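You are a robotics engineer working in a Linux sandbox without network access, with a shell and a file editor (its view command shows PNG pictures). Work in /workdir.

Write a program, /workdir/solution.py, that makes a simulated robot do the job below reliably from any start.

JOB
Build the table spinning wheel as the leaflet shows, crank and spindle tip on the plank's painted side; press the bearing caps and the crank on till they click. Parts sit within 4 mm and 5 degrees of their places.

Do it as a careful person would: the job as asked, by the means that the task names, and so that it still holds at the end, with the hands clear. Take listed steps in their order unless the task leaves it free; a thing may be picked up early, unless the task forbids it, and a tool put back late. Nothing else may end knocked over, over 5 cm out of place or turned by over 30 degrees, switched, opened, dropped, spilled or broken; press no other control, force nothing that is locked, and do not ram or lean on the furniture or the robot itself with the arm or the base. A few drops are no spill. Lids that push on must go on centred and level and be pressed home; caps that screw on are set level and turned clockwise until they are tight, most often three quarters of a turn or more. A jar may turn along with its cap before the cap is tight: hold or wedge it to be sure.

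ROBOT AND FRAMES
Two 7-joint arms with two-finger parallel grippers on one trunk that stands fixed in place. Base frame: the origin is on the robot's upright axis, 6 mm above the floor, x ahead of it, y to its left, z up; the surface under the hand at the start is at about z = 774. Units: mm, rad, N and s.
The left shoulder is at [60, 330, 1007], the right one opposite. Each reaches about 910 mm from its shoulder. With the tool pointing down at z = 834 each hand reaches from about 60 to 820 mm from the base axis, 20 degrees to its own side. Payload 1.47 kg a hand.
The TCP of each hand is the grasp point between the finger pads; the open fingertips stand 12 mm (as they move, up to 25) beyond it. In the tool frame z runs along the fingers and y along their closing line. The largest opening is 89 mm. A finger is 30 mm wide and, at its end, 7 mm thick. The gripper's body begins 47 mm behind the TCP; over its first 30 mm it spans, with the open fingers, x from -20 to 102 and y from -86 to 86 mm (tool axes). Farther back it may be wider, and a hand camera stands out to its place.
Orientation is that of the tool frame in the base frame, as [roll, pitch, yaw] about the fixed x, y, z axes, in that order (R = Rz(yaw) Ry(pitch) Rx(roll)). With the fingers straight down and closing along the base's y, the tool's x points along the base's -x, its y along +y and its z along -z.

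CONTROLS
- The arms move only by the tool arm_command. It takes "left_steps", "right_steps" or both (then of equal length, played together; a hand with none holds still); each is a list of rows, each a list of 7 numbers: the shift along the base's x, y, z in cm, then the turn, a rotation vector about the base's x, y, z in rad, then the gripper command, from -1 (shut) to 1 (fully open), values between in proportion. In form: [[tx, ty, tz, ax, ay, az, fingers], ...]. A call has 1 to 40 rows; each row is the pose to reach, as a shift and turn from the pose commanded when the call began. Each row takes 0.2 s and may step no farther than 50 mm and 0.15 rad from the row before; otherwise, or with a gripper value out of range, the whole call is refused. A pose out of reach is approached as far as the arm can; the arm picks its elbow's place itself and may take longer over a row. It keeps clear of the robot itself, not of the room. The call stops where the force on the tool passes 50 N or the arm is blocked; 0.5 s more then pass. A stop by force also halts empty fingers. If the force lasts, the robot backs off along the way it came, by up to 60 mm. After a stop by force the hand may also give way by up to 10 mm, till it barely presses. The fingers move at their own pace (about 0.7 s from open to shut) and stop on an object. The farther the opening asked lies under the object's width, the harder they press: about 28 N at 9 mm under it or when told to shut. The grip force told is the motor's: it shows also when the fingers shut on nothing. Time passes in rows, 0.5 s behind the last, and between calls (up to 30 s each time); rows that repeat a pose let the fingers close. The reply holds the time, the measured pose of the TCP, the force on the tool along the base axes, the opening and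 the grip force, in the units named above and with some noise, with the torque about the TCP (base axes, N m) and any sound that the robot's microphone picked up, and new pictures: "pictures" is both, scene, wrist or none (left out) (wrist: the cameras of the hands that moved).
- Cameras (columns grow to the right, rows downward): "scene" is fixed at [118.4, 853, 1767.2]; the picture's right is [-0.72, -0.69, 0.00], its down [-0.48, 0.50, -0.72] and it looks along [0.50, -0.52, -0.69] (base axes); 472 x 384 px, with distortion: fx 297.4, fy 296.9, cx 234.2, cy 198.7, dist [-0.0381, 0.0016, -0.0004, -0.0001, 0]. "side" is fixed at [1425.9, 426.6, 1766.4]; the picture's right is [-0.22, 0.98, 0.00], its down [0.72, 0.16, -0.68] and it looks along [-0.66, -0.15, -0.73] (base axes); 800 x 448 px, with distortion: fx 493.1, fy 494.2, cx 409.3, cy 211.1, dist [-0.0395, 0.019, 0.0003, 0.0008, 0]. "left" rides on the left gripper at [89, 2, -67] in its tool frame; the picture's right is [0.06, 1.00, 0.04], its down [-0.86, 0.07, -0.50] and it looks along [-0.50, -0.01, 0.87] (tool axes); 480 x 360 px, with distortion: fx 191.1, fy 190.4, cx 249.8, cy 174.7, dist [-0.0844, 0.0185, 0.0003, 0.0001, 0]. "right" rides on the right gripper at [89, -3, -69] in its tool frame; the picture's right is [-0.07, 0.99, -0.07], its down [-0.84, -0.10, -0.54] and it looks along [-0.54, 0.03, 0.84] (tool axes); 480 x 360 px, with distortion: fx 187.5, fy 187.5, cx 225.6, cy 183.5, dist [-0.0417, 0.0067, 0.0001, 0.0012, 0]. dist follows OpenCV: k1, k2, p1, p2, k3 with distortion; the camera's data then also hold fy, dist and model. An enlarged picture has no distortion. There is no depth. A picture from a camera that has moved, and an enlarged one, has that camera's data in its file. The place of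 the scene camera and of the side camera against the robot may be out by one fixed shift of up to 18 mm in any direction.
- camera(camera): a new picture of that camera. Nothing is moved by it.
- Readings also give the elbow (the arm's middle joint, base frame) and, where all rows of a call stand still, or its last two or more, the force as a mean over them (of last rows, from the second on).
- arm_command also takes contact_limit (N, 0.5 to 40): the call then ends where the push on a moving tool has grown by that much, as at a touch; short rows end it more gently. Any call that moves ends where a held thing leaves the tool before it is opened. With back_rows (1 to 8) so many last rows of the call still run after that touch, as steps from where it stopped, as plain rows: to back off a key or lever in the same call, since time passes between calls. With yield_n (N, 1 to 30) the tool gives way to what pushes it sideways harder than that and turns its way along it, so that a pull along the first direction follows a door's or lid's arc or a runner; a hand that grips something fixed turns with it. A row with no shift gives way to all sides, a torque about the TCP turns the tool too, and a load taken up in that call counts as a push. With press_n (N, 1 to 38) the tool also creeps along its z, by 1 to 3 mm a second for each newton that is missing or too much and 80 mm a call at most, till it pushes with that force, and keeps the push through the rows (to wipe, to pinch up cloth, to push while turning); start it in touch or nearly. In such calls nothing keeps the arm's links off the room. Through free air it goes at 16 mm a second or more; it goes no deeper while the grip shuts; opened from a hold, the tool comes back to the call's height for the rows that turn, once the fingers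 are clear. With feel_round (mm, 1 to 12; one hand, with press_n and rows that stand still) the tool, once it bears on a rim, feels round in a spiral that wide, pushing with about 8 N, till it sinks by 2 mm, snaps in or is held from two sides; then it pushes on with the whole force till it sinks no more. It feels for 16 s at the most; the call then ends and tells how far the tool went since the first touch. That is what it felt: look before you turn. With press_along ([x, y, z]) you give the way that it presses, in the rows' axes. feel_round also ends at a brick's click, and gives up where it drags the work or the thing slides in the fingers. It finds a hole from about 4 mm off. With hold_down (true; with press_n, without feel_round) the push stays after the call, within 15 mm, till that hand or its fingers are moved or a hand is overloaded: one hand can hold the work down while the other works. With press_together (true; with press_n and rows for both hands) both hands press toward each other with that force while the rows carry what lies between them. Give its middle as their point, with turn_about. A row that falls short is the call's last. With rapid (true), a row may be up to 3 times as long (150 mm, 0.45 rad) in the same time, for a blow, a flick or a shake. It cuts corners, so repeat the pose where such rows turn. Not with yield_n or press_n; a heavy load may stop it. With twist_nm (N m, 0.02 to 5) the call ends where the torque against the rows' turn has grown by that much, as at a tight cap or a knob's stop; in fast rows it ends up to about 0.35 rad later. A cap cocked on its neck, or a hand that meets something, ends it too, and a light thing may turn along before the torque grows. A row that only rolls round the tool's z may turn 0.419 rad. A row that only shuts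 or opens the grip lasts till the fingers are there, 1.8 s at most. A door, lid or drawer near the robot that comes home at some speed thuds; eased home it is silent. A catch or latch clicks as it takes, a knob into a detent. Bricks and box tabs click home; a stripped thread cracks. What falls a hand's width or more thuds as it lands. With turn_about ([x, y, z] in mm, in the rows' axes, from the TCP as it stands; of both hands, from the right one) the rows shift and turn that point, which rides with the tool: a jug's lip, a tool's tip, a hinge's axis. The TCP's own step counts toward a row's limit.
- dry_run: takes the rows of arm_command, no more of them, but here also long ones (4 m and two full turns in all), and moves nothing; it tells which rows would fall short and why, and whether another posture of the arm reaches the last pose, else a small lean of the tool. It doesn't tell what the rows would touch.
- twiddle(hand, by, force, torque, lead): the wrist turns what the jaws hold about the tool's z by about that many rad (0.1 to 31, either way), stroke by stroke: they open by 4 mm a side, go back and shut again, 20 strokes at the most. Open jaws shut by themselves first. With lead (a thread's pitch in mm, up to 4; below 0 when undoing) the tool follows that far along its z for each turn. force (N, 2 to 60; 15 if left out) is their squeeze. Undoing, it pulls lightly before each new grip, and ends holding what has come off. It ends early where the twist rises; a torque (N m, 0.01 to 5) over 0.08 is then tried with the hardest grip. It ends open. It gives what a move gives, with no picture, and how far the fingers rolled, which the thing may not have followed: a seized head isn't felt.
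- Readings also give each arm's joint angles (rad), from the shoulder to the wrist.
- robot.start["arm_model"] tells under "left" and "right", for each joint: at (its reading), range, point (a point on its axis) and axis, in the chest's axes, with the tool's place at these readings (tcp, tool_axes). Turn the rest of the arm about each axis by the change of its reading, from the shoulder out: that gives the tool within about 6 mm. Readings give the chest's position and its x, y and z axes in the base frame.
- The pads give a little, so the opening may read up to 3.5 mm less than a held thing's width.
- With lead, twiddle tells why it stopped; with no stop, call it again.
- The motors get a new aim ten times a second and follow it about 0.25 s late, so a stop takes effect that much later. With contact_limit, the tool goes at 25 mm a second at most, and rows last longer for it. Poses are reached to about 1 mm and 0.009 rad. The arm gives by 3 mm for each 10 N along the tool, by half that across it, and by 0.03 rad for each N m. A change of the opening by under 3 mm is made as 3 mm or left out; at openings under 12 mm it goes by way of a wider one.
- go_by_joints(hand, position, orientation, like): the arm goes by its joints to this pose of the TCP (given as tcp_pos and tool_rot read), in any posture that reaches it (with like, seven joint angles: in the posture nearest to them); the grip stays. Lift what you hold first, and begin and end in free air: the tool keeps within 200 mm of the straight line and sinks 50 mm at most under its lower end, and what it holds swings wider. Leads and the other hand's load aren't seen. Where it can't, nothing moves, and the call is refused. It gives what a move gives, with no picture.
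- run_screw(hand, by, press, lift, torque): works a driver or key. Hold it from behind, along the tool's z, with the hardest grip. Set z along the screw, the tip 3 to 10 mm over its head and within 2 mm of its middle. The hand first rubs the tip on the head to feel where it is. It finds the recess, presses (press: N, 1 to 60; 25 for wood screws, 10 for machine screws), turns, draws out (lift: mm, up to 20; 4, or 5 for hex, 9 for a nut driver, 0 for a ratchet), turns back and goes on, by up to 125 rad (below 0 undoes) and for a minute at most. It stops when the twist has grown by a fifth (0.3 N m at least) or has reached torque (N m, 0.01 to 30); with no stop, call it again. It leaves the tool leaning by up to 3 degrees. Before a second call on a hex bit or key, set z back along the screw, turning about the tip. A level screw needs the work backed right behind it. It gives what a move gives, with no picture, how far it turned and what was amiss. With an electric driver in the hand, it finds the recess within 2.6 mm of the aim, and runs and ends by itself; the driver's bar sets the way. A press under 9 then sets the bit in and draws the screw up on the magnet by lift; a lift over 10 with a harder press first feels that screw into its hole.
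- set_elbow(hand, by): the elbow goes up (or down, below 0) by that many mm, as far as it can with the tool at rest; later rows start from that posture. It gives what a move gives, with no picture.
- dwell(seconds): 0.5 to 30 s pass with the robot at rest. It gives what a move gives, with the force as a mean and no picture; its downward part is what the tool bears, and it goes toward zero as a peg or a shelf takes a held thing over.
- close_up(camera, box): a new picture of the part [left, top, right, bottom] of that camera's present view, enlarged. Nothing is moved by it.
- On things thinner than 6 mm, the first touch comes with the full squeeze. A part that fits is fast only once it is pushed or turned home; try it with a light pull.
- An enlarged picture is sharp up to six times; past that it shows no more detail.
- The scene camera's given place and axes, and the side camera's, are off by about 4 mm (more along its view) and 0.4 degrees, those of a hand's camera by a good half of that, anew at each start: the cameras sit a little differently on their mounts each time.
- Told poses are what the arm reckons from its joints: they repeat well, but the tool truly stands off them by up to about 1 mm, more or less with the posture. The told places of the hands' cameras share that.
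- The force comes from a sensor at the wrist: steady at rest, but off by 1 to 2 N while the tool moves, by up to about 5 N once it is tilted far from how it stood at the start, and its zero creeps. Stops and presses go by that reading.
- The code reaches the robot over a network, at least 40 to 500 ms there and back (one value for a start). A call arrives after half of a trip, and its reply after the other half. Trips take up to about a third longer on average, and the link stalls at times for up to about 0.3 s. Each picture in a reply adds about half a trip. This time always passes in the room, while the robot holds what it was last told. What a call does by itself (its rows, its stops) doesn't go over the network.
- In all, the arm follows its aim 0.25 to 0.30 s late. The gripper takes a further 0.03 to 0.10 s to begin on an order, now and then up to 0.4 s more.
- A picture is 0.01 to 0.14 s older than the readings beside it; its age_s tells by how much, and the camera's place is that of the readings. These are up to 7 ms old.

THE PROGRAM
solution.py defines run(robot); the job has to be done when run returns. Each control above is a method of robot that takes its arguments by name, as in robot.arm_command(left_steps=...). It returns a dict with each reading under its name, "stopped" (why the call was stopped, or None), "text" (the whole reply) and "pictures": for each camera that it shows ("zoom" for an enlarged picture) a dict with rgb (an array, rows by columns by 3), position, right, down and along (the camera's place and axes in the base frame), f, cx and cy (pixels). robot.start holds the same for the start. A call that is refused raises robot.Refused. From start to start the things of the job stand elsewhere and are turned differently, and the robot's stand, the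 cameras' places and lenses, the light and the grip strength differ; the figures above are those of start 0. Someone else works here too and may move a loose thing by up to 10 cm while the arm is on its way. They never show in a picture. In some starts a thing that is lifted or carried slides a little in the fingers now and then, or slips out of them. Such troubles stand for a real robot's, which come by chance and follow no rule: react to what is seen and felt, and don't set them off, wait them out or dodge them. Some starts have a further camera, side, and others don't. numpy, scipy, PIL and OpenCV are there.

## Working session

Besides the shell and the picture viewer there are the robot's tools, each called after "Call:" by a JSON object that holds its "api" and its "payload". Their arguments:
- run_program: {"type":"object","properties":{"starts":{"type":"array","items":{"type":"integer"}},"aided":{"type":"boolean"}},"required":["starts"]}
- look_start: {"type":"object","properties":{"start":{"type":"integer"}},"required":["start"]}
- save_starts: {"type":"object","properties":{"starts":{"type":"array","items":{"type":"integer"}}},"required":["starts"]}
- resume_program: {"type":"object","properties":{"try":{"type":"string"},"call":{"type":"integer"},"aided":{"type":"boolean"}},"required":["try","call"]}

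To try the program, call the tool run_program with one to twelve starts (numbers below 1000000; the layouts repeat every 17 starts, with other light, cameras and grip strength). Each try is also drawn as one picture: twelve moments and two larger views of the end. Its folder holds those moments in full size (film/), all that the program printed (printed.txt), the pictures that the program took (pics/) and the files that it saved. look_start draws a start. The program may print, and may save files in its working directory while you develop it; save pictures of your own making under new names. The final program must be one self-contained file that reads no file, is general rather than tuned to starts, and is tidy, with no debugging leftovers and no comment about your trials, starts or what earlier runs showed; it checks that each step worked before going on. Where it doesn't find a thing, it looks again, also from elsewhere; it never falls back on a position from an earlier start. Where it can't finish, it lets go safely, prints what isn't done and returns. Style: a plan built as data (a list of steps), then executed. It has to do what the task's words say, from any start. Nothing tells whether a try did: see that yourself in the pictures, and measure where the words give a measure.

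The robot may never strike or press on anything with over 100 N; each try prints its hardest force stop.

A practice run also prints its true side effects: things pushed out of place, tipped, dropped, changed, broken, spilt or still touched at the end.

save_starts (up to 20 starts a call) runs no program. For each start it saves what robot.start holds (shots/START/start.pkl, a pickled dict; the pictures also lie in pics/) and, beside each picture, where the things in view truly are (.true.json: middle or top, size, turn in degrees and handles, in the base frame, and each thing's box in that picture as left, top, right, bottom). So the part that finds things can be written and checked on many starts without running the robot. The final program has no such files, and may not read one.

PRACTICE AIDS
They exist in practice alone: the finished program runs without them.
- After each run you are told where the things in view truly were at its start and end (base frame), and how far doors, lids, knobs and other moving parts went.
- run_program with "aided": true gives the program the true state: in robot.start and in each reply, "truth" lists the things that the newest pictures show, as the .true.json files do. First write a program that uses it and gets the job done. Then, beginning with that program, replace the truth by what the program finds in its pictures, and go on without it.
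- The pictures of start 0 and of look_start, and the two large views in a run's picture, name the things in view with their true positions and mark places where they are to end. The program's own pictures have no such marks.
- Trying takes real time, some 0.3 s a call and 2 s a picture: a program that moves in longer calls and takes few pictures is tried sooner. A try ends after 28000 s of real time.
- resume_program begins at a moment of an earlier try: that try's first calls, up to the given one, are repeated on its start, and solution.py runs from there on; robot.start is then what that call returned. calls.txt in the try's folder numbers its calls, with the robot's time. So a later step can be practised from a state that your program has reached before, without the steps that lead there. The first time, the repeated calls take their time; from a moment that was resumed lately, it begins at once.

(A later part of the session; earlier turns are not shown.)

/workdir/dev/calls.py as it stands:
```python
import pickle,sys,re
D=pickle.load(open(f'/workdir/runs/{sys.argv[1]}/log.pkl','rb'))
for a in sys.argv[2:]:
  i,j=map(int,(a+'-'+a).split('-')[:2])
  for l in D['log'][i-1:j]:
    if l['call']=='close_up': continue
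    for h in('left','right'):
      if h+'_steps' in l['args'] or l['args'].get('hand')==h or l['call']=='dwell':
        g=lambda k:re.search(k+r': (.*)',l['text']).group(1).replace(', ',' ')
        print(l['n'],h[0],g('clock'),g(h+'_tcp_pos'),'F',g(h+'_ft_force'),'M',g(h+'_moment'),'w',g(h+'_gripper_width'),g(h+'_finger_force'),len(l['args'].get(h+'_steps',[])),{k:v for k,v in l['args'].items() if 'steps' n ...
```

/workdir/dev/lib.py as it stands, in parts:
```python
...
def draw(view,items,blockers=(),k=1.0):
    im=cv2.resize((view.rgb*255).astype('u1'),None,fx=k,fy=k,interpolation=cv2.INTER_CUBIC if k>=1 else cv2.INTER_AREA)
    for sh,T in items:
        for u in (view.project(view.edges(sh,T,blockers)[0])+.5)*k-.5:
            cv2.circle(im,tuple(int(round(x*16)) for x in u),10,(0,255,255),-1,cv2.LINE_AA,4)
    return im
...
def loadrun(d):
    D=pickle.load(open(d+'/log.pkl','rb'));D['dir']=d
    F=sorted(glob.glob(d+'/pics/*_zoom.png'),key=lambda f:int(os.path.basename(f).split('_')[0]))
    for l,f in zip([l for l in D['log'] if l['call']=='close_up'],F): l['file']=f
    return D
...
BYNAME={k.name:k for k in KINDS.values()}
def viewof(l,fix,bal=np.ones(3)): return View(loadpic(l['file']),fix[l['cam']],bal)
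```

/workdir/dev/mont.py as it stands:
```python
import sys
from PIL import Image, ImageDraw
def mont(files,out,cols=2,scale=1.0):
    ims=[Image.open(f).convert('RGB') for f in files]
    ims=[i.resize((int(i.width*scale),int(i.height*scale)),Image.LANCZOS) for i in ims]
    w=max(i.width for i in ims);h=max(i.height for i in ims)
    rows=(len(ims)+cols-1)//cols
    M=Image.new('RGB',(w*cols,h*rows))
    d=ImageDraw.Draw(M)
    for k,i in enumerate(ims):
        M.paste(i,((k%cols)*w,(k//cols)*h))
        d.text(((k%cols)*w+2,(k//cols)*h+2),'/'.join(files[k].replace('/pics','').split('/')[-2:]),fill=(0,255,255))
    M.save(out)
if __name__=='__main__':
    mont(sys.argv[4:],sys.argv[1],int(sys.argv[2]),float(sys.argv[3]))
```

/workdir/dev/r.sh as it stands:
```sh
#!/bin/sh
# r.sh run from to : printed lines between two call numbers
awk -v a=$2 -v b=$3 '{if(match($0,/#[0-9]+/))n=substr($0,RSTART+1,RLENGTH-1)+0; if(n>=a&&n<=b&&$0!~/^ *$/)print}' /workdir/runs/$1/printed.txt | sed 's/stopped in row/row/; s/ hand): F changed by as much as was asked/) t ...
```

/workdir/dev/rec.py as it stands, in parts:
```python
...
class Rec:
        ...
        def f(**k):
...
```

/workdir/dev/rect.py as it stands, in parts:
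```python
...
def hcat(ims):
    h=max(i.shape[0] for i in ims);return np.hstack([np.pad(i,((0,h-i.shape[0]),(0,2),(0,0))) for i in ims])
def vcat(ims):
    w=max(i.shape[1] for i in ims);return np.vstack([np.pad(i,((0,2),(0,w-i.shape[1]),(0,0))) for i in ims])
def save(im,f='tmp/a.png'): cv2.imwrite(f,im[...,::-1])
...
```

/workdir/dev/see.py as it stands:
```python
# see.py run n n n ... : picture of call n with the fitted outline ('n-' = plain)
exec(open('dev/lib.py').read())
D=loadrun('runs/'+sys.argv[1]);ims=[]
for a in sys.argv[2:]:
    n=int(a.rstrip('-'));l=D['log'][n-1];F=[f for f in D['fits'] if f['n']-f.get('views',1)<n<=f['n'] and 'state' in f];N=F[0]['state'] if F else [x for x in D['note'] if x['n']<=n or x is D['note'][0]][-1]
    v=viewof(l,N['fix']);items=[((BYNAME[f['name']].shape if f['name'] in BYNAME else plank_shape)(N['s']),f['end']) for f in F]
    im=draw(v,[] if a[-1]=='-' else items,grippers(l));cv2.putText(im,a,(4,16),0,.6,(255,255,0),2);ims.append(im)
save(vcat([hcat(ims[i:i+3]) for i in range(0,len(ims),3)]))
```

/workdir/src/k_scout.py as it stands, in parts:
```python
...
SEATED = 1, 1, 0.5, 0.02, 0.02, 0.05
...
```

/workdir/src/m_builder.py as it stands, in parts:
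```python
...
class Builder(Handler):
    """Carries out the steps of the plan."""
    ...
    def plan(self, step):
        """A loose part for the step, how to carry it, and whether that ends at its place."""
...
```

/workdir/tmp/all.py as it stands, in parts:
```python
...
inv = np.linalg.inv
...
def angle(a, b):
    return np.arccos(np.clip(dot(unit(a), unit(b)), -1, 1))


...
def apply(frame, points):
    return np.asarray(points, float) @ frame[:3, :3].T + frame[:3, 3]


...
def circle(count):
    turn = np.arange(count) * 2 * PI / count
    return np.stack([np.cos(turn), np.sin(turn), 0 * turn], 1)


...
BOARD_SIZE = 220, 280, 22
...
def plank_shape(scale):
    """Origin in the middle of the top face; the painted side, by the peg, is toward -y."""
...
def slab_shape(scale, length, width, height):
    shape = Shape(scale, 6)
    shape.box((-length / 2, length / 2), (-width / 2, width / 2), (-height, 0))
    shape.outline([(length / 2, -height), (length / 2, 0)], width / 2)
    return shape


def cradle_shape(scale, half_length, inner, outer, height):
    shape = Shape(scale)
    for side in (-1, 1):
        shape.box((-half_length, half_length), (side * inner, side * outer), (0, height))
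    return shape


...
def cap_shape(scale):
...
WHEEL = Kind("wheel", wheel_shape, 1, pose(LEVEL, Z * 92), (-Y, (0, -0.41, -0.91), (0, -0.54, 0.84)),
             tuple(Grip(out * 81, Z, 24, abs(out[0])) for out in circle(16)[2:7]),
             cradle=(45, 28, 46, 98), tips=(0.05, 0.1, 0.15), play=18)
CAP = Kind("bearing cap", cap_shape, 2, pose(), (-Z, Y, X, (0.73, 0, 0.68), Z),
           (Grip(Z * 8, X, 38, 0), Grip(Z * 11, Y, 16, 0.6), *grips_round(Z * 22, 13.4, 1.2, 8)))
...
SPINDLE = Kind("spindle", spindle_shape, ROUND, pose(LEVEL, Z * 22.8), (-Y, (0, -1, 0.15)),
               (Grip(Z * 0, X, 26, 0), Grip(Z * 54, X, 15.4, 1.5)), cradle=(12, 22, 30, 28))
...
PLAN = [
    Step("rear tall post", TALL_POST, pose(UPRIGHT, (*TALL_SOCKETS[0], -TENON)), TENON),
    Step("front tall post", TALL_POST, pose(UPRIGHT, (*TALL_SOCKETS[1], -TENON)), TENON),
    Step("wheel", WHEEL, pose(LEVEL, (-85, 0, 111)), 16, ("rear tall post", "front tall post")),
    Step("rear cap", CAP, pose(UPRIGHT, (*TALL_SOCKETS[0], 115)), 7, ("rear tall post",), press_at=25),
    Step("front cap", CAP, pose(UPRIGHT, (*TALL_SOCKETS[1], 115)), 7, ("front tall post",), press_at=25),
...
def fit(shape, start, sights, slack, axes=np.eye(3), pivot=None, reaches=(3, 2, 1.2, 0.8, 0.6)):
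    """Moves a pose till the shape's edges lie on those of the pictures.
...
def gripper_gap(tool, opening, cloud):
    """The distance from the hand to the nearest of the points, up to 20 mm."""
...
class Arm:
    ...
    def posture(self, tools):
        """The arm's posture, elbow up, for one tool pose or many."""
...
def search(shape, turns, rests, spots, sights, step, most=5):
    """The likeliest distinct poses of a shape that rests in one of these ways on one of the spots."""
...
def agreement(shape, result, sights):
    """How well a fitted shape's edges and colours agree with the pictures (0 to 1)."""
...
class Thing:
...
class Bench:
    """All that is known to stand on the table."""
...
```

```bash
cd /workdir && dev/r.sh 020_start7 140 161; dev/r.sh 020_start7 170 243 | grep -E 'best|see bear' ; dev/r.sh 020_start9 135 175 | grep -v -E 'slab|off'; rm -f tmp/a.png; python3 dev/see.py 020_start7 157 159- 161- ; cp tmp/a.png tmp/b.png;  python3 - <<'EOF'
import pickle
for r,a,b in(('020_start7',145,162),('020_start9',135,176)):
  D=pickle.load(open(f'/workdir/runs/{r}/log.pkl','rb'))
  print([l['n'] for l in D['log'][a:b] if l['call']=='close_up'])
EOF
```

```text
 #140 see HELD bearing cap 0.48 d[-0.2 0.2 0.3] r[-0.1 0.1 0.2] err [0.2 0.6 0.8]
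 #147 see HELD bearing cap 0.47 d[0.2 0. 0.1] r[ 0.1 -1. -0. ] err [0.4 0.6 0.8]
 #149 see tall post 0.57 d[-0.4 1. -0. ] r[-0. -0. 0.4] err [0.3 0.9 2. ]
 #153 row 7 (left) touch [0.0, 0.3, 1.1]
 #153 short -0.7 w 36.0
 #157 see bearing cap 0.23 d[-1.4 0.1 -0.1] r[-0.2 -0. -1.4] err [1.8 0.4 1. ]
 #161 see bearing cap 0.29 d[-0.9 0.6 -0.4] r[-0.5 -0.7 -0. ] err [1.8 0.4 1. ]
 #161 see bearing cap 0.30 d[-1. 0.8 -0.1] r[-0.1 -0.5 -0.1] err [1.8 0.4 1. ]
 #161 see bearing cap 0.28 d[-1. 0.4 0. ] r[-0.6 -0.3 0.1] err [1.8 0.4 1. ]
Trouble: the rear cap is gone from its place
== #161 review
 #179 best [585.7 120.6 809.4] [ 0. -1. -0.] 0.27
 #183 see bearing cap 0.25 d[-3.5 -2.1 0.1] r[ 0.4 0.7 11.2] err [ 39.7 33.6 -111.6]
 #187 best [544.1 102.3 812.6] [0. 0. 1.] 0.38
 #191 see bearing cap 0.22 d[6.9 1. 1.8] r[ -6.6 -2.5 -27.2] err [ -1.9 15.3 -108.4]
 #195 best [337.1 168. 813.5] [-0.8 0.1 -0.5] 0.15
 #200 best [ 524. -268. 815.9] [-1. 0. 0.] 0.34
 #204 see bearing cap 0.20 d[ 1.5 -1.8 -1.2] r[ 4.1 -2.6 -7.8] err [ -22. -355. -105.1]
 #208 best [ 516.8 -131.3 816.8] [-1. -0. -0.1] 0.25
 #212 see bearing cap 0.19 d[-7.9 3.9 -0.3] r[-2.3 1.4 24.6] err [ -29.2 -218.3 -104.2]
 #217 best [747.4 448.8 816.2] [-1. 0. 0.1] 0.27
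 #221 see bearing cap 0.11 d[-0.4 -2.6 -0.2] r[ 3.7 -1.6 -11.3] err [201.4 -54.2 8.2]
 #225 best [530.6 494.5 806.1] [-0.8 0.2 -0.6] 0.21
 #231 best [ 682.7 -295.7 807.7] [-0.7 0. -0.7] 0.28
 #235 see bearing cap 0.19 d[-0.8 -0.9 -1. ] r[-1. 3.1 4.9] err [ 136.7 -382.7 -113.3]
 #239 best [ 529.9 -274. 812.7] [-1. 0. -0.] 0.32
 #243 see bearing cap 0.23 d[-4.3 -3.1 -2.6] r[ 3.6 1.9 -39.9] err [ -16.1 -361. -108.3]
 #135 see wheel 0.57 d[-0.1 0.3 -0.5] r[-0. 0. 0.5] err [ 0.1 1.8 -0.3]
== #135 t=280 rear cap
 pick right lean [0, 1] open 47
 #137 see bearing cap 0.53 d[-1.9 0.2 -0. ] r[ 0. -0. 0.9] err [-0.6 -0.7 -0.6]
 #142 see HELD bearing cap 0.51 d[-0.4 0.6 1.7] r[-0.3 0. 0.3] err [-1.3 0.4 -2.3]
 #149 see HELD bearing cap 0.48 d[-0.5 0.1 0.3] r[ 0.2 1.9 -0.1] err [-0.9 -1.3 -2.2]
 #151 see tall post 0.52 d[ 1.1 -1.3 -0. ] r[ 0. -0. 1.3] err [ 1.8 -0.9 0.8]
 #155 row 4 (right) touch [0.7, -0.1, 0.6]
 #156 the right tool went since the first touch: [-1.2, 2.7, 0.0] [0.9, -1.0, 7.7]
 #156 short 9.3 w 37.5
Trouble: the rear cap does not go in
== #156 review
 #166 see plank 0.63 d[-0.9 -1.5 -0. ] r[ 0. -0. -0.2] err [-0.2 -0.3 0.2]
 #166 see tall post 0.50 d[-1.5 1.6 -0.5] r[ 0.7 -1. -2.3] err [0.3 0.7 0.3]
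 #166 see tall post 0.38 d[ 0.3 -0.3 -0.2] r[1.9 0.1 0.3] err [-0.4 0.5 -0.2]
 #166 see wheel 0.50 d[-2. -1.9 0.2] r[ 0.1 -0.4 -0.1] err [-0.8 -0. -0.1]
 #168 see HELD bearing cap 0.45 d[-0.5 -0.2 0.6] r[ 0.2 1. -0.2] err [-1.1 -0.9 -1.2]
 #170 see tall post 0.66 d[ 2. -0.8 -0. ] r[ 0. -0. 1.4] err [ 2.2 -0.1 0.3]
 #174 row 4 (right) touch [0.3, -0.2, 0.5]
 #175 the right tool went since the first touch: [0.2, -2.0, -0.1] [-0.1, -0.8, 6.5]
 #175 short 9.7 w 37.5
Trouble: the rear cap does not go in
== #175 review
[147, 149, 157, 159, 161]
[137, 142, 149, 151, 162, 164, 166, 168, 170]
```

```bash
cd /workdir && python3 dev/see.py 020_start9 142 149 151 168 170 170- ; python3 dev/mont.py tmp/c.png 1 1 tmp/a.png; python3 -c "
import cv2,numpy as np
a=cv2.imread('tmp/a.png');b=cv2.imread('tmp/b.png');cv2.imwrite('tmp/c.png',np.vstack([b,a]))"
```

```text
(no output)
```

View /workdir/tmp/c.png

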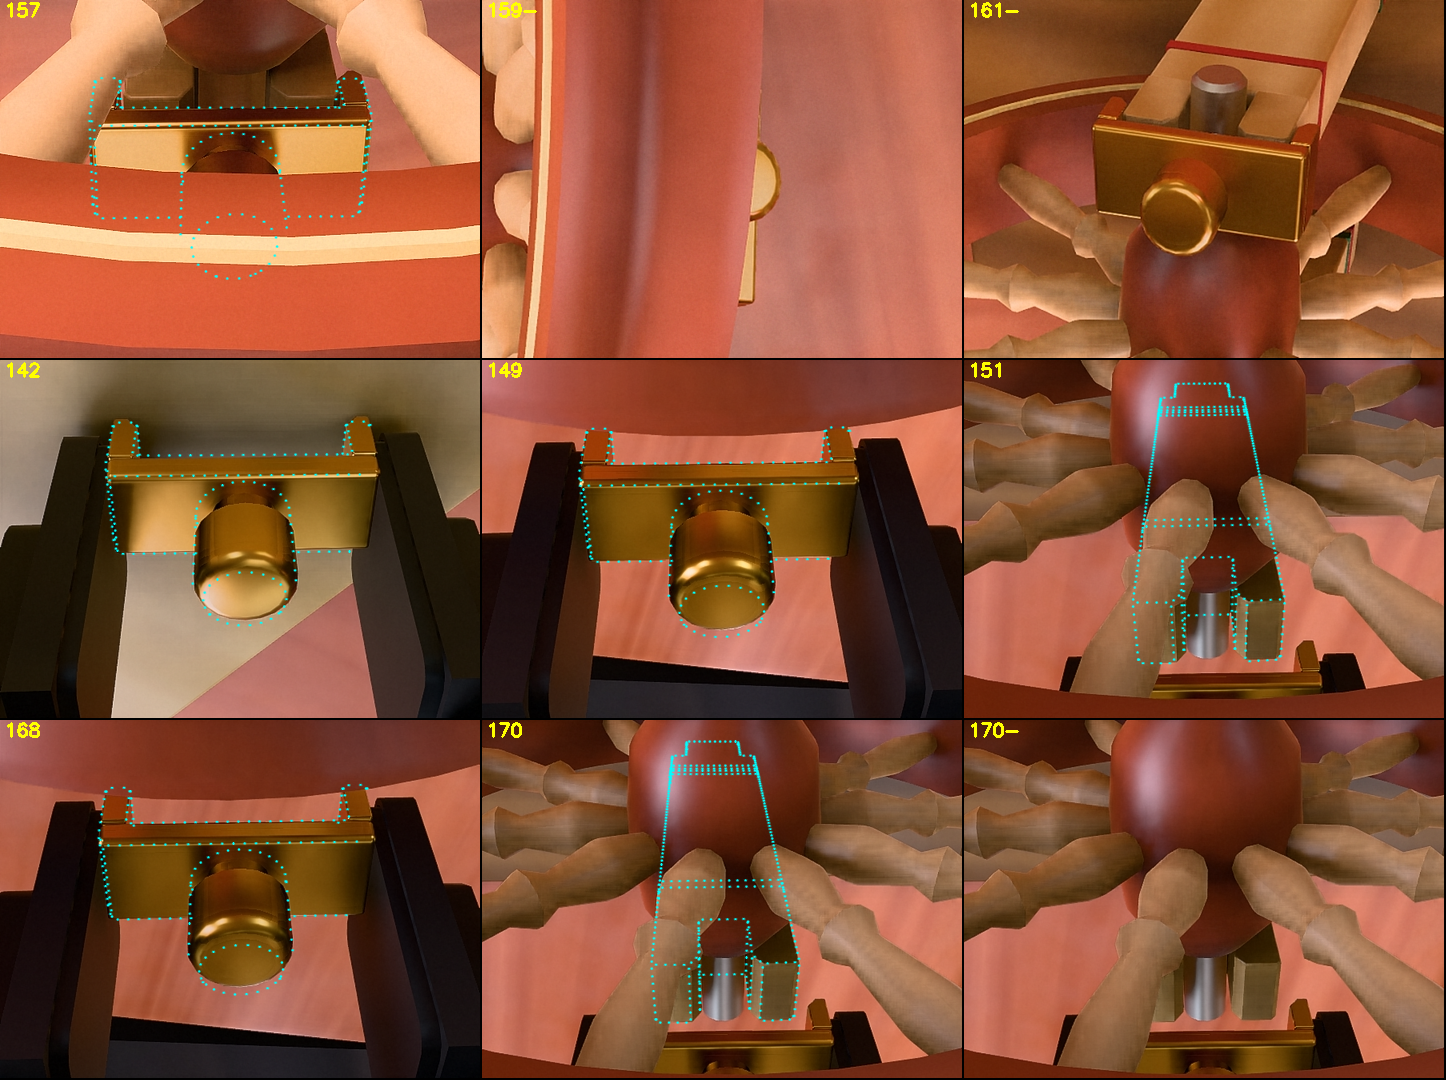

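```bash
cd /workdir && cat >> dev/lib.py <<'EOF'
def benchof(N):
    b=Bench();s=b.scale=N['s'];b.table=N['table'];b.plank=Thing(plank_shape(s),N['P']);b.surveyed=True
    b.boards=[Thing(slab_shape(s,*BOARD_SIZE),p) for p in N['boards']];b.parts=[Thing(BYNAME[n].shape(s),p,BYNAME[n]) for n,p in N['parts']]
    b.holes=N['holes'];b.cradles=[Thing(cradle_shape(s,*(WHEEL if big else SPINDLE).cradle),p) for big,p in N['cradles']]
    return b
def builderof(N):
    r=type('F',(),{})();r.start=pickle.load(open('/workdir/shots/0/start.pkl','rb'));w=Builder(r);w.bench=benchof(N);w.fitted={k:w.bench.parts[i] for k,i in N['fitted'].items()};w.clicked=N['clicked'];return w
def stateat(D,n): return max([x for x in D['note']+[f['state'] for f in D['fits'] if 'state' in f] if x['n']<=n],key=lambda x:x['n'])
def lean(T): return round(np.degrees(angle(T[:3,2],-Z)))
EOF
cat > tmp/t.py <<'EOF'
exec(open('dev/lib.py').read())
D=loadrun('runs/020_start9');w=builderof(stateat(D,135));b=w.bench
p,c,_=w.plan(PLAN[3]);l=c.legs[0];T=l.end@l.hold;print(c.cost,l.hold[:3,3],w.arms[1].posture(T).roll)
wh=w.fitted['wheel'];print('gap planned',gripper_gap(T,47,wh.cloud))
for n in(155,174):
  T=D['log'][n-1]['tcp']['right'];wh=builderof(stateat(D,n)).fitted['wheel'];q=apply(inv(T),wh.cloud);k=q[:,2].argmin();print(n,gripper_gap(T,38,wh.cloud),q[q[:,2]<q[k,2]+1].min(0),lean(T))
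print([ (t['name'],t['centre'],t['tilt'],t['foot_top_z']) for t in D['log'][169]['truth'] if t['name'] in('tall post','spoked wheel','bearing cap')])
D=loadrun('runs/020_start7');N=stateat(D,161);b=benchof(N);l=D['log'][160];v=viewof(l,N['fix'],N['bal'][l['cam']]);print(N['bal'])
cap=[p for p in b.parts if p.kind is CAP][-1];bl=[(p.shape,p.pose) for p in b.parts]
r=fit(cap.shape,cap.pose,[(v,bl)],SEATED);print(r.support,r.seen,agreement(cap.shape,r,[(v,bl)]))
T=D['log'][152]['tcp']['left'];wh=builderof(N).fitted['wheel'];q=apply(inv(T),wh.cloud);k=q[:,2].argmin();print(gripper_gap(T,38,wh.cloud),q[q[:,2]<q[k,2]+1].min(0))
ims=[draw(v,[(cap.shape,r.pose)],bl,1.6)]
D=loadrun('runs/018_start0')
for n in (128,148,167):
  F=[f for f in D['fits'] if f['n']==n][0];N=F['state'];ims.append(draw(viewof(D['log'][n-1],N['fix']),[(cap_shape(N['s']),F['end'])],(),1.6))
save(vcat([hcat(ims[:2]),hcat(ims[2:])]))
EOF
export OMP_NUM_THREADS=1 OPENBLAS_NUM_THREADS=1; rm -f tmp/a.png; python3 tmp/t.py; python3 dev/calls.py 020_start9 155-156 174-175; cat dev/refine.py
```

```text
1.3738747 [ 0.   -8.   25.98] 0.14166185542493345
gap planned 9.684389114379883
155 7.580620288848877 [ 28.61 -13.19 -47.67] 2
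174 5.346308708190918 [ 26.34 -13.84 -47.3 ] 1
[('tall post', [602.0, -188.0, 855.0], 0, [787.0, 924.0]), ('tall post', [673.0, -178.0, 856.0], 1, [787.0, 924.0]), ('spoked wheel', [644.0, -181.0, 913.0], 90, [819.0, 1007.0]), ('bearing cap', [603.0, -186.0, 948.0], 1, [935.0, 960.0]), ('bearing cap', [504.0, -493.0, 813.0], 0, [800.0, 825.0])]
{'left': array([0.76, 0.84, 0.79]), 'right': array([0.76, 0.78, 0.7 ])}
0.6862085336287107 210 0.2822917651359768
10.56359577178955 [ 32.68  -8.38 -53.28]
155 r 312.4 [595.9 -187.6 953.0] F [0.7 -0.1 0.6] M [0.01 0.03 -0.02] w 37.5 28.7 7 {'contact_limit': 5.0}
156 r 329.6 [595.6 -185.3 952.6] F [0.9 -1.0 7.7] M [0.0 -0.18 0.0] w 37.5 27.7 5 {'press_n': 9, 'feel_round': 3, 'press_along': [-0.0017007572479270307, -0.01559841217748166, -0.9998768909032384]}
174 r 355.4 [595.9 -188.3 953.1] F [0.3 -0.2 0.5] M [0.03 0.01 -0.02] w 37.5 27.8 7 {'contact_limit': 5.0}
175 r 372.6 [596.5 -190.2 952.6] F [-0.1 -0.8 6.5] M [0.04 -0.19 -0.06] w 37.5 27.7 5 {'press_n': 9, 'feel_round': 3, 'press_along': [0.015277419775551016, -0.0030251433949047384, -0.9998787171214536]}
import re as _re
def refine(fn,groups,skip=(),extra=()):
    """groups: list of (scale, pose, sights, slack). Every distinct number in the function's source is a parameter."""
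    src=open('/workdir/src/b_shapes.py').read()
    code=''.join(_re.search(r'def %s\(.*?\n\n\n'%f,src,_re.S).group(0) for f in (*extra,fn))
    keep={}
    def hide(m): k='@'+'abcdefghijklmnopqrstuvwxyz'[len(keep)%26]*(1+len(keep)//26)+'@';keep[k]=m.group(0);return k
    code=_re.sub(r'rings=\([^)]*\)|circle\(\d+\)|\(-1, 1\)|bright_\w+=-?1|Shape\(.*\)|spacing = \d|np.roll\(.*\)|shape.skin.*|"""[^"]*"""',hide,code)
    pat=r'(?<![\w.])\d+\.?\d*'
    nums=[n for n in dict.fromkeys(_re.findall(pat,code)) if float(n)!=0 and float(n) not in skip]
    def build(n,s):
        c=_re.sub(pat,lambda m:repr(float(n)+1e-4) if m.group(0)==n else m.group(0),code)
        for k,v in keep.items(): c=c.replace(k,v)
        g=dict(globals());g['Shape']=lambda s,sp=2.0:Shape(s,sp*1.0037);exec(c.replace('spacing = 2','spacing = 2.007'),g);return g[fn](s)
    cache={};A=[];b=[];W=[];pri=[1/1.0]*len(nums)
    for gi,(s,T,sights,slack) in enumerate(groups):
        if s not in cache: cache[s]=[build(n,s) for n in [None]+nums]
        S=cache[s];pri+=list(1/np.array(slack))
        for v,bl in sights:
            eye=apply(inv(T),v.eye);E=[x.edges(eye)[:,:3] for x in S]
            p,n,br=v.edges(S[0],T,bl)
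            if not len(p) or len({len(e) for e in E})>1: continue
            idx=cKDTree(apply(T,E[0])).query(p)[1];gap,c=v.match(p,n,br,.8)
            push=np.column_stack([n,-dot(n,(v.project(p)-v.centre)/v.f)])@v.pose[:3,:3].T
            J=np.zeros((len(p),len(nums)+6*len(groups)),'f4')
            for k,e in enumerate(E[1:]): J[:,k]=dot(push,(e-E[0])[idx]@T[:3,:3].T)/1e-4
            J[:,len(nums)+6*gi:len(nums)+6*gi+6]=np.column_stack([push,np.cross(p-T[:3,3],push)])
            A.append(J);b.append(gap);W.append(c/(.09+v.pixel_size(p)**2))
    A=np.vstack(A);b=np.concatenate(b);W=np.concatenate(W);x=np.zeros(A.shape[1])
    for t in(1,.7,.5,.4,.3,.3,.3):
        w=(W/(1+((b-A@x)/t)**2)**2).astype('f4');H=(A.T*w)@A+np.diag(pri)**2;x=np.linalg.solve(H,A.T@(w*b))
    sd=np.sqrt(np.diag(inv(H)))
    print(fn,'  '.join(f'{n}>{float(n)+d:.2f}'+('?' if e>.15 else '') for n,d,e in zip(nums,x,sd) if e<.5))
```

View /workdir/tmp/a.png

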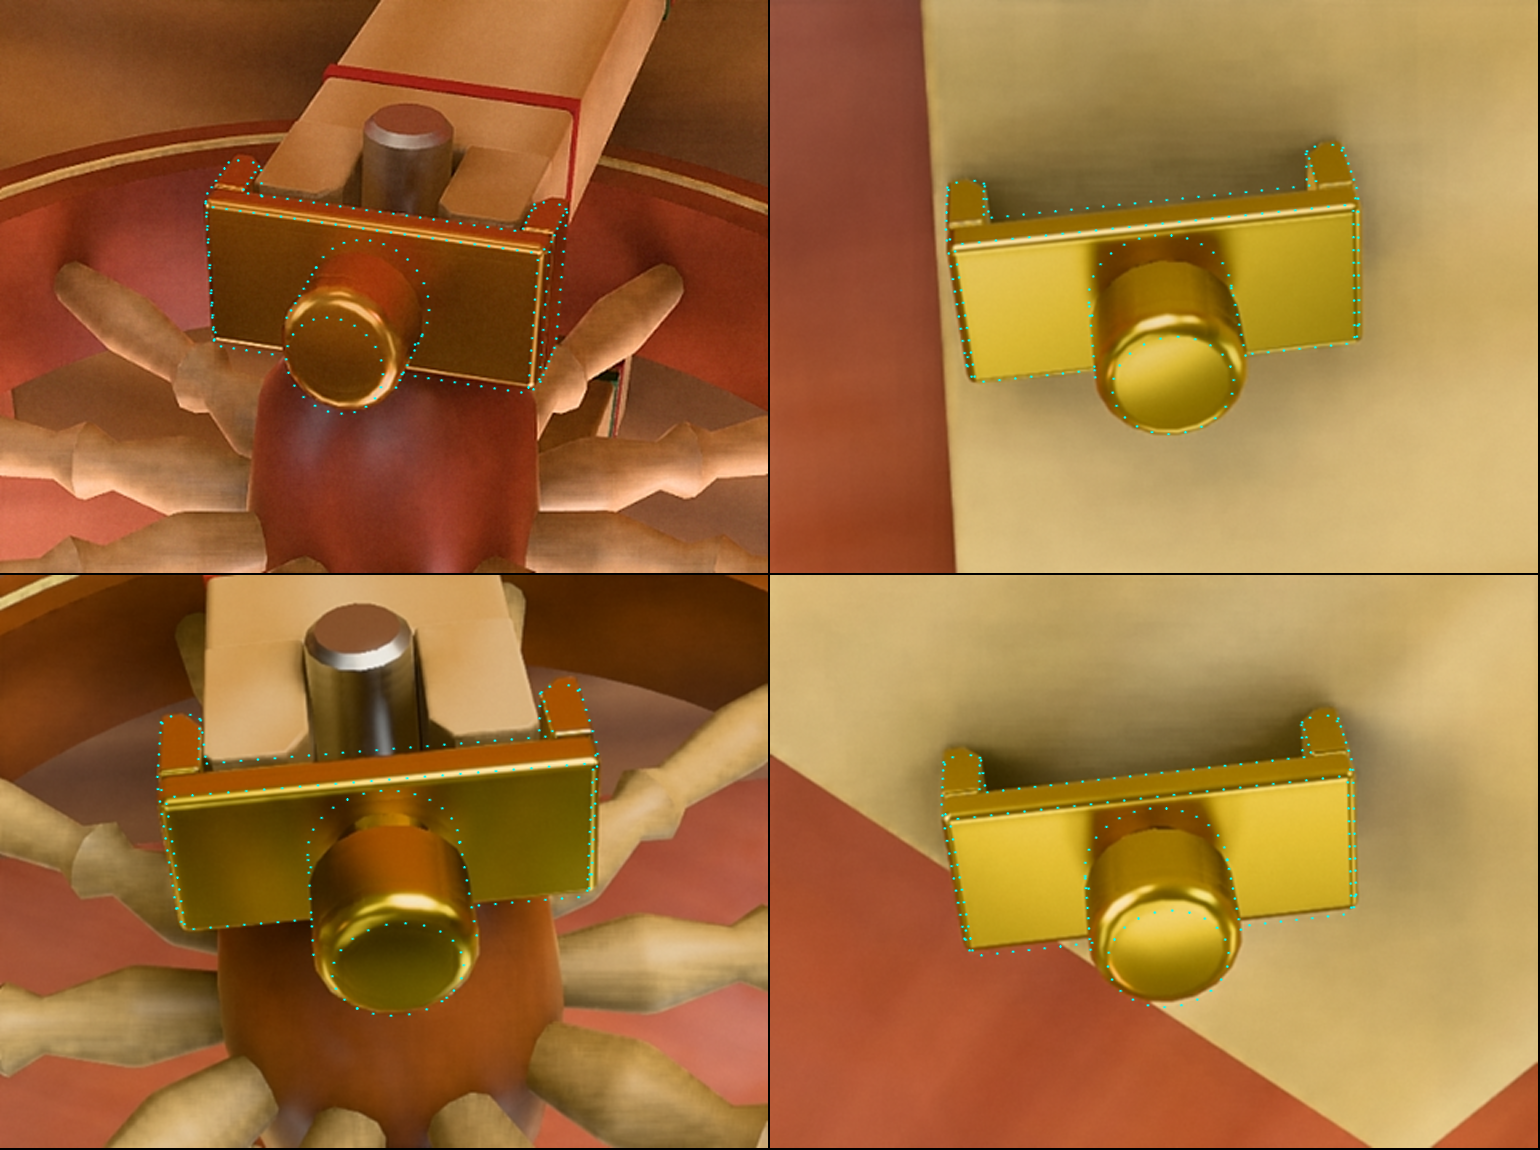

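```bash
cd /workdir && cat > tmp/t.py <<'EOF'
exec(open('dev/lib.py').read())
for r in('020_start9','020_start7','020_start1','020_start3','020_start4','020_start14','018_start0'):
  D=loadrun('runs/'+r);R=type('F',(),{})();R.start=D['start'];w=Builder(R);N=D['note'][0]
  print(r,round(N['s'],3),[(a.mount@N['fix'][a.name])[:3,3] for a in w.arms])
  # closest approach of the wheel on the camera side, per call
  out=[]
  for l in D['log']:
    if 'cap' in l['tag'] and l['call']=='arm_command' and ('contact_limit' in l['args'] or 'snap' in l['text']):
      h='left' if 'left_steps' in l['args'] else 'right';N=stateat(D,l['n'])
      if 'wheel' not in N['fitted']: continue
      q=apply(inv(l['tcp'][h])@N['parts'][N['fitted']['wheel']][1],np.vstack([circle(90)*88+Z*z for z in(-12,12)])*N['s']);k=q[:,2].argmin();top=q[q[:,2]<q[k,2]+2];e=top[abs(top[:,0]).argmin()]
      if e[2]<-42 and abs(e[0])<60: out.append('%d%s(%.0f,%.0f)'%(l['n'],h[0],e[0],q[k,2]))
  print('   ',*out)
EOF
export OMP_NUM_THREADS=1 OPENBLAS_NUM_THREADS=1; python3 tmp/t.py; dev/r.sh 020_start9 185 299 | grep -E 'short|pick|Trouble|left the|HELD|best'; dev/r.sh 020_start7 255 298 | grep -E 'short|pick|Trouble'
```

```text
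020_start9 0.981 [array([ 84.72,  -4.71, -68.98]), array([ 89.75,  -2.45, -57.35])]
    155r(29,-48) 174r(26,-47) 194r(25,-47) 272r(28,-56)
020_start7 0.952 [array([ 94.51,  -4.47, -69.93]), array([ 90.27,   0.5 , -63.84])]
    138l(40,-166) 153l(33,-53) 373l(-35,-43)
020_start1 0.929 [array([ 90.02,  -3.44, -70.21]), array([ 86.39,   4.63, -66.91])]
    160l(33,-51) 197l(46,-161) 212l(31,-51)
020_start3 0.981 [array([ 88.93,  -5.11, -66.02]), array([ 86.89,   3.76, -62.25])]
    720l(39,-50) 769l(-33,-53) 789r(-43,-46)
020_start4 0.933 [array([ 93.38,   0.48, -70.21]), array([ 94.64,  -3.2 , -68.27])]
    173l(-27,-51) 216l(29,-52)
020_start14 0.943 [array([ 90.93,  -3.87, -68.31]), array([ 93.64,  -1.3 , -70.23])]
   
018_start0 0.984 [array([ 88.11,   1.07, -66.27]), array([ 85.75,  -3.15, -64.07])]
    144r(-31,-57) 186r(-35,-54)
 #188 see HELD bearing cap 0.45 d[-0.8 0.3 0.8] r[-0.1 1.2 0.1] err [-0.3 -1.1 -1.1]
 #195 short 10.9 w 37.5
Trouble: the rear cap does not go in
 #206 see HELD bearing cap 0.49 d[-0.7 -0. 0.6] r[0.1 0.6 0. ] err [ 0.7 -1.5 -0.7]
 #209 see HELD bearing cap 0.47 d[-2.2 0.1 5.9] r[ 0.1 -4.9 0.1] err [ 1.1 -1.2 -2.7]
 #213 short -2.3 w 37.5
 pick right lean [0, 0] open 47
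 #225 see HELD bearing cap 0.45 d[-0.6 0.6 1.7] r[-0.2 0.3 0.2] err [ 1.1 -0.4 -2. ]
 #230 row 5 (right hand): the held thing left the tool [0.0, -0.3, -0.1]
Trouble: the bearing cap left the fingers
 #248 best [ 631.9 -405.6 808.4] [ 0. -1. 0.] 0.43
 first = carry(start, stop, best.cost - SET_DOWN_COST - end.least.min() - stop.least.min() - 0.3)
 pick right lean [0, 0] open 47
 #261 see HELD bearing cap 0.46 d[-1. 1.1 1.8] r[-0.4 0.1 0.5] err [-0.8 0.5 -2.4]
 #268 see HELD bearing cap 0.47 d[-0.2 0.4 0.5] r[ 0.1 2.1 -0. ] err [-1. -1.2 -1.6]
 #272 short 0.7 w 37.5
Trouble: no grips take the bearing cap to its place
 #264 short 14.7 w 36.0
Trouble: the rear cap does not go in
 #298 short 14.6 w 36.0
Trouble: the rear cap does not go in
```

```bash
cd /workdir && cat > dev/slides.sh <<'EOF'
#!/bin/sh
cd /workdir/runs; for d in "$@"; do grep -E 'HELD|left the tool' $d/printed.txt | python3 -c "
import sys,re
for l in sys.stdin:
    m=re.search(r'(\d\.\d\d) d\[(.*?)\] r\[(.*?)\]',l)
    if not m or float(m[1])<.37 or max(abs(float(x)) for x in m[2].split())>2.6 or max(abs(float(x)) for x in m[3].split())>4: print('$d',' '.join(l.split())[:150])"; done
EOF
chmod +x dev/slides.sh; dev/slides.sh 020_start1 020_start4 020_start7 020_start9 020_start3 020_start14; dev/r.sh 020_start1 275 297; dev/r.sh 020_start1 417 448 | tail -12;  dev/r.sh 020_start4 266 375 | grep -E 'crank|short|went|touch|snap|pick'
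```

```text
020_start1 #72 see HELD tall post 0.61 d[-0.4 0.1 4.2] r[0. 0.4 0.1] err [-0.6 -0.4 -1.3]
020_start1 #147 see HELD bearing cap 0.81 d[-2.4 0.1 3.5] r[-0. 0.2 0.1] err [-2.4 1.9 -3.3]
020_start1 #199 see HELD bearing cap 0.80 d[-4.4 0.2 4.7] r[ 0.1 0.5 -0. ] err [-3.7 1.5 -4.2]
020_start1 #284 see HELD crank 0.22 d[-2.9 0.2 12.5] r[ -0.2 -12.2 0.2] err [-3.2 1. 1. ]
020_start1 #297 see HELD crank 0.22 d[-4. 0. 2.7] r[ 0.1 -13.1 -0. ] err [ 0.5 -1.1 -1.6]
020_start1 #320 see HELD crank 0.23 d[-1.1 -0.1 -1.3] r[ 0.2 -3.7 0.1] err [ 1.5 -1.4 -2.1]
020_start1 #343 see HELD crank 0.24 d[-0.8 -0. -1.1] r[ 0.2 -3.9 0.2] err [ 1.8 -1.5 -2.2]
020_start1 #357 see HELD crank 0.21 d[ 1.9 0.3 -5.1] r[-0.1 11.5 -0.1] err [-3.9 -0.6 0.3]
020_start1 #360 see HELD crank 0.14 d[-1.1 0.1 -1. ] r[-0.1 -0.3 -0. ] err [-1.2 4. 1.2]
020_start1 #427 see HELD crank 0.74 d[-4.1 -0. 6.9] r[-0.1 -0.4 0.2] err [-3.5 4.4 -0.8]
020_start1 #487 heard: thud | stopped in row 14 (right hand): the held thing left the tool [0.3, -0.9, -0.5]
020_start4 #467 see HELD wool cone 0.58 d[-1.6 0.2 4. ] r[0.2 5.2 0.1] err [ 0. -0.7 -4.4]
020_start7 #251 see HELD bearing cap 0.34 d[-1. -0.4 -0.8] r[0.3 1.8 0.1] err [-0.1 0.3 -0. ]
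020_start7 #325 see HELD bearing cap 0.29 d[-0.1 0.1 -0.3] r[-0. -0.1 -0. ] err [0. 1.5 0.1]
020_start7 #368 see HELD bearing cap 0.47 d[-3.1 0.1 -3.3] r[-0.2 -0.6 0.1] err [ 1.6 3.5 -1.7]
020_start7 #404 see HELD bearing cap 0.29 d[-0.2 -0. 0. ] r[ 0.1 -0.2 -0. ] err [1.8 2.8 0.3]
020_start7 #413 see HELD bearing cap 0.30 d[-0.4 0.1 -0.2] r[ 0.1 -0.1 -0. ] err [ 1.4 2.7 -0.3]
020_start7 #422 see HELD bearing cap 0.29 d[0.1 0.2 0.2] r[ 0.1 0.2 -0.1] err [1.5 2.9 0.6]
020_start7 #433 see HELD bearing cap 0.28 d[0. 0.1 0.2] r[ 0.1 0.1 -0. ] err [1.8 3.7 0.7]
020_start7 #436 see HELD bearing cap 0.29 d[0. 0.1 0.1] r[ 0.1 0.1 -0.1] err [1.8 3.7 0.7]
020_start7 #439 see HELD bearing cap 0.28 d[0. 0.1 0.1] r[ 0.1 0.1 -0.1] err [1.8 3.7 0.7]
020_start9 #126 see HELD wheel 0.62 d[6.3 0. 8.2] r[ 0.3 -4. -0.1] err [ 0.6 1.2 -2.2]
020_start9 #209 see HELD bearing cap 0.47 d[-2.2 0.1 5.9] r[ 0.1 -4.9 0.1] err [ 1.1 -1.2 -2.7]
020_start9 #230 stopped in row 5 (right hand): the held thing left the tool [0.0, -0.3, -0.1]
020_start3 #531 see HELD wheel 0.61 d[-10.1 0.2 4.1] r[-0.3 -2.9 -0.1] err [-0.1 1.5 1.3]
020_start3 #714 see HELD bearing cap 0.51 d[-1. 0.1 4.4] r[ 0. -6.1 0. ] err [-2.6 -0.5 -2.2]
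020_start14 #230 see HELD wheel 0.77 d[-2.9 -0.2 4.4] r[ 0.6 0.6 -0.1] err [-0.3 -0.2 -0.2]
020_start14 #346 see HELD wheel 0.74 d[0.9 0.3 3. ] r[ 0.3 -1.9 0.2] err [-0.7 0.9 1.7]
020_start14 #645 see HELD wheel 0.73 d[2.1 0.1 3.1] r[ 0.7 -3. -0. ] err [-0.8 1.1 1.5]
== #275 t=554 crank
 pick right lean [45, 52] open 31
 #277 see crank 0.68 d[ 1.3 0.2 -0. ] r[ 0. -0. -0.2] err [-0.2 2. 1. ]
 #284 see HELD crank 0.22 d[-2.9 0.2 12.5] r[ -0.2 -12.2 0.2] err [-3.2 1. 1. ]
 #297 see HELD crank 0.22 d[-4. 0. 2.7] r[ 0.1 -13.1 -0. ] err [ 0.5 -1.1 -1.6]
Trouble: the crank was not seen in the fingers
== #297 review
== #417 t=880 crank
 pick right lean [45, 52] open 31
 #420 see crank 0.46 d[ 0.4 -2.3 -0. ] r[-0. -0. -1.4] err [ 1.1 -2. 1. ]
 #427 see HELD crank 0.74 d[-4.1 -0. 6.9] r[-0.1 -0.4 0.2] err [-3.5 4.4 -0.8]
 #442 see HELD crank 0.71 d[ 1.7 0. -2.5] r[ 0. -0.5 -0.1] err [-0.6 0.4 -1.4]
 #443 see wheel 0.47 d[-0.7 0.2 -0. ] r[-0. 0. -0.1] err [-1. 0.7 0.1]
 #447 row 5 (right) touch [-0.4, -1.1, -0.9]
 #448 the right tool went since the first touch: [0.9, 3.3, -0.1] [-3.8, -8.2, -1.2]
 #448 short 4.6 w 20.9
Trouble: the crank does not go in
== #448 review
== #266 t=544 crank
 pick left lean [45, 45] open 31
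 #269 see crank 0.67 d[-0. -0.4 0. ] r[ 0. -0. -0.] err [-0.1 0.4 0. ]
 #276 see HELD crank 0.68 d[ 0.6 -0.1 -1.1] r[-0.2 -1.7 -0. ] err [-0.3 -0. 0.8]
 #291 see HELD crank 0.56 d[ 0.1 0.2 -0.4] r[-0.3 -0.9 0. ] err [-0.5 0.6 0.1]
 #296 row 6 (left) touch [0.1, 0.9, 1.1]
 #297 the left tool went since the first touch: [5.7, -7.8, 0.4] | row 5 (left hand): it sank and bears again, or is held from two sides [-1.1, 1.8, 0.3]
 #297 short -5.8 w 21.3
Trouble: the crank does not go in
 #321 see HELD crank 0.60 d[ 0.9 -0. 0.5] r[ 0.2 -1.8 0.1] err [-0.8 0.5 -0.1]
 #326 row 9 (left) touch [-0.3, 0.9, -0.5]
 #326 short -1.3 w 21.3
 #330 see crank 0.58 d[-1.9 1.8 -0.7] r[1.1 0.9 0.1] err [ 0.3 -0.6 0.4]
 off crank [-0.2 -2.7 -2.1] [-1.3 0.1 -0.2] 
== #330 t=685 crank
 #344 heard: snap [-11.8, 17.6, 7.1]
== #351 t=722 rear short post
 pick right lean [0, 0] open 31
 #353 see short post 0.74 d[-0.8 0.4 -0. ] r[-0. 0. -1.2] err [-1.1 -0. -0.4]
 #360 see HELD short post 0.77 d[0.2 0.2 0.9] r[-0.1 -1.2 0. ] err [-1.4 -0.2 -1.3]
 #368 see HELD short post 0.84 d[-0.6 -0.2 -0.4] r[0.3 0. 0. ] err [ 1. -1. -0.8]
 #373 row 6 (right) touch [0.5, -0.9, 0.2]
 #374 the right tool went since the first touch: [-1.0, -0.2, -13.3] | row 5 (right hand): it sank and bears again, or is held from two sides [0.3, -0.5, 1.2]
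 #374 short -1.0 w 20.4
```

```bash
cd /workdir && grep HELD runs/020_start1/printed.txt | head -12 | sed 's/  */ /g'; grep felt runs/020_start*/printed.txt; python3 - <<'EOF'
import pickle
D=pickle.load(open('/workdir/runs/020_start1/log.pkl','rb'))
print({t['name']:t['size'] for l in D['log'][:60] if l['truth'] for t in l['truth'] if 'size' in t and any(k in t['name'] for k in('plank','post','cap','crank','wheel'))})
for n in(277,284,297): print([t for t in D['log'][n-1]['truth'] if 'red crank' in t['name']])
EOF
python3 dev/calls.py 020_start1 280-286; rm -f tmp/a.png; python3 dev/see.py 020_start1 277 284 297 420 427 442
```

```text
 #64 see HELD tall post 0.66 d[-0.6 -0.1 1. ] r[ 0.2 -0.2 -0.1] err [ 0.3 -0.4 -0. ]
 #72 see HELD tall post 0.61 d[-0.4 0.1 4.2] r[0. 0.4 0.1] err [-0.6 -0.4 -1.3]
 #90 see HELD tall post 0.68 d[-0.6 0.1 1.3] r[-0.1 -0.3 0.1] err [-0.7 -1.3 -0.5]
 #98 see HELD tall post 0.65 d[-0.1 0.2 0.1] r[-0. 0.4 0.2] err [-0.7 0.6 -0.6]
 #113 see HELD wheel 0.65 d[0.1 0.5 0.2] r[-0.1 0.3 0.1] err [ 0.3 0.4 -0.8]
 #131 see HELD wheel 0.62 d[ 0.3 -0.1 1.6] r[-0.1 -0.6 -0.2] err [ 0.2 -0. 2.8]
 #147 see HELD bearing cap 0.81 d[-2.4 0.1 3.5] r[-0. 0.2 0.1] err [-2.4 1.9 -3.3]
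 #154 see HELD bearing cap 0.52 d[ 0.5 -0.1 0.4] r[ 0. -0.8 -0. ] err [ 0.3 2. -2.5]
 #199 see HELD bearing cap 0.80 d[-4.4 0.2 4.7] r[ 0.1 0.5 -0. ] err [-3.7 1.5 -4.2]
 #206 see HELD bearing cap 0.60 d[ 0.4 -0. -0.1] r[ 0. -1.9 -0.1] err [-1.9 -3.6 -3.7]
 #260 see HELD crank 0.64 d[ 0.3 -0. 1.2] r[-0. 0.6 0.3] err [ 0.5 0.8 -0.9]
 #268 see HELD crank 0.74 d[-0.3 -0.1 0.1] r[-0.1 -0. 0.1] err [-0.3 1.5 -0.9]
runs/020_start1/printed.txt:felt 811.0 seen 811.8
runs/020_start14/printed.txt:felt 813.0 seen 812.8
runs/020_start3/printed.txt:felt 812.8 seen 812.2
runs/020_start4/printed.txt:felt 794.4 seen 794.3
runs/020_start7/printed.txt:felt 800.7 seen 800.9
runs/020_start9/printed.txt:felt 804.3 seen 804.4
{'spinning wheel plank': [354.0, 145.0, 61.0], 'tall post': [28.0, 15.0, 129.0], 'short post': [20.0, 11.0, 74.0], 'spoked wheel': [164.0, 164.0, 107.0], 'bearing cap': [35.0, 15.0, 23.0], 'red crank': [21.0, 57.0, 37.0], 'wheel parts board': [205.0, 261.0, 112.0]}
[{'name': 'red crank', 'centre': [544.0, 57.0, 829.0], 'size': [21.0, 57.0, 37.0], 'yaw': -144.0, 'tilt': 0, 'foot_top_z': [811.0, 848.0]}]
[{'name': 'red crank', 'centre': [547.0, 58.0, 829.0], 'size': [21.0, 57.0, 37.0], 'yaw': -153.0, 'tilt': 0, 'foot_top_z': [811.0, 848.0]}]
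[{'name': 'red crank', 'centre': [351.0, 42.0, 898.0], 'size': [21.0, 57.0, 37.0], 'yaw': -24.0, 'tilt': 90, 'foot_top_z': [868.0, 928.0]}]
280 r 563.2 [553.8 42.3 907.0] F [-0.3 -0.5 -0.7] M [0.11 0.0 -0.06] w 30.8 0.0 3 
281 r 564.6 [554.8 40.8 908.3] F [-0.4 -0.2 -1.0] M [0.12 0.0 -0.04] w 30.8 0.0 3 
282 r 568.0 [554.3 42.4 840.3] F [-0.4 -0.4 -0.8] M [0.11 -0.01 -0.06] w 30.8 0.1 4 {'contact_limit': 5.0}
283 r 569.4 [554.4 42.1 840.2] F [-0.4 -0.4 -0.1] M [0.15 0.04 -0.03] w 20.5 28.1 2 
285 r 571.1 [554.4 41.5 844.2] F [-0.4 -0.4 -0.8] M [0.1 -0.01 -0.06] w 20.5 27.7 2 
286 r 572.3 [554.6 41.7 848.5] F [-0.3 -0.4 -0.9] M [0.11 -0.01 -0.05] w 20.5 27.8 2 
```

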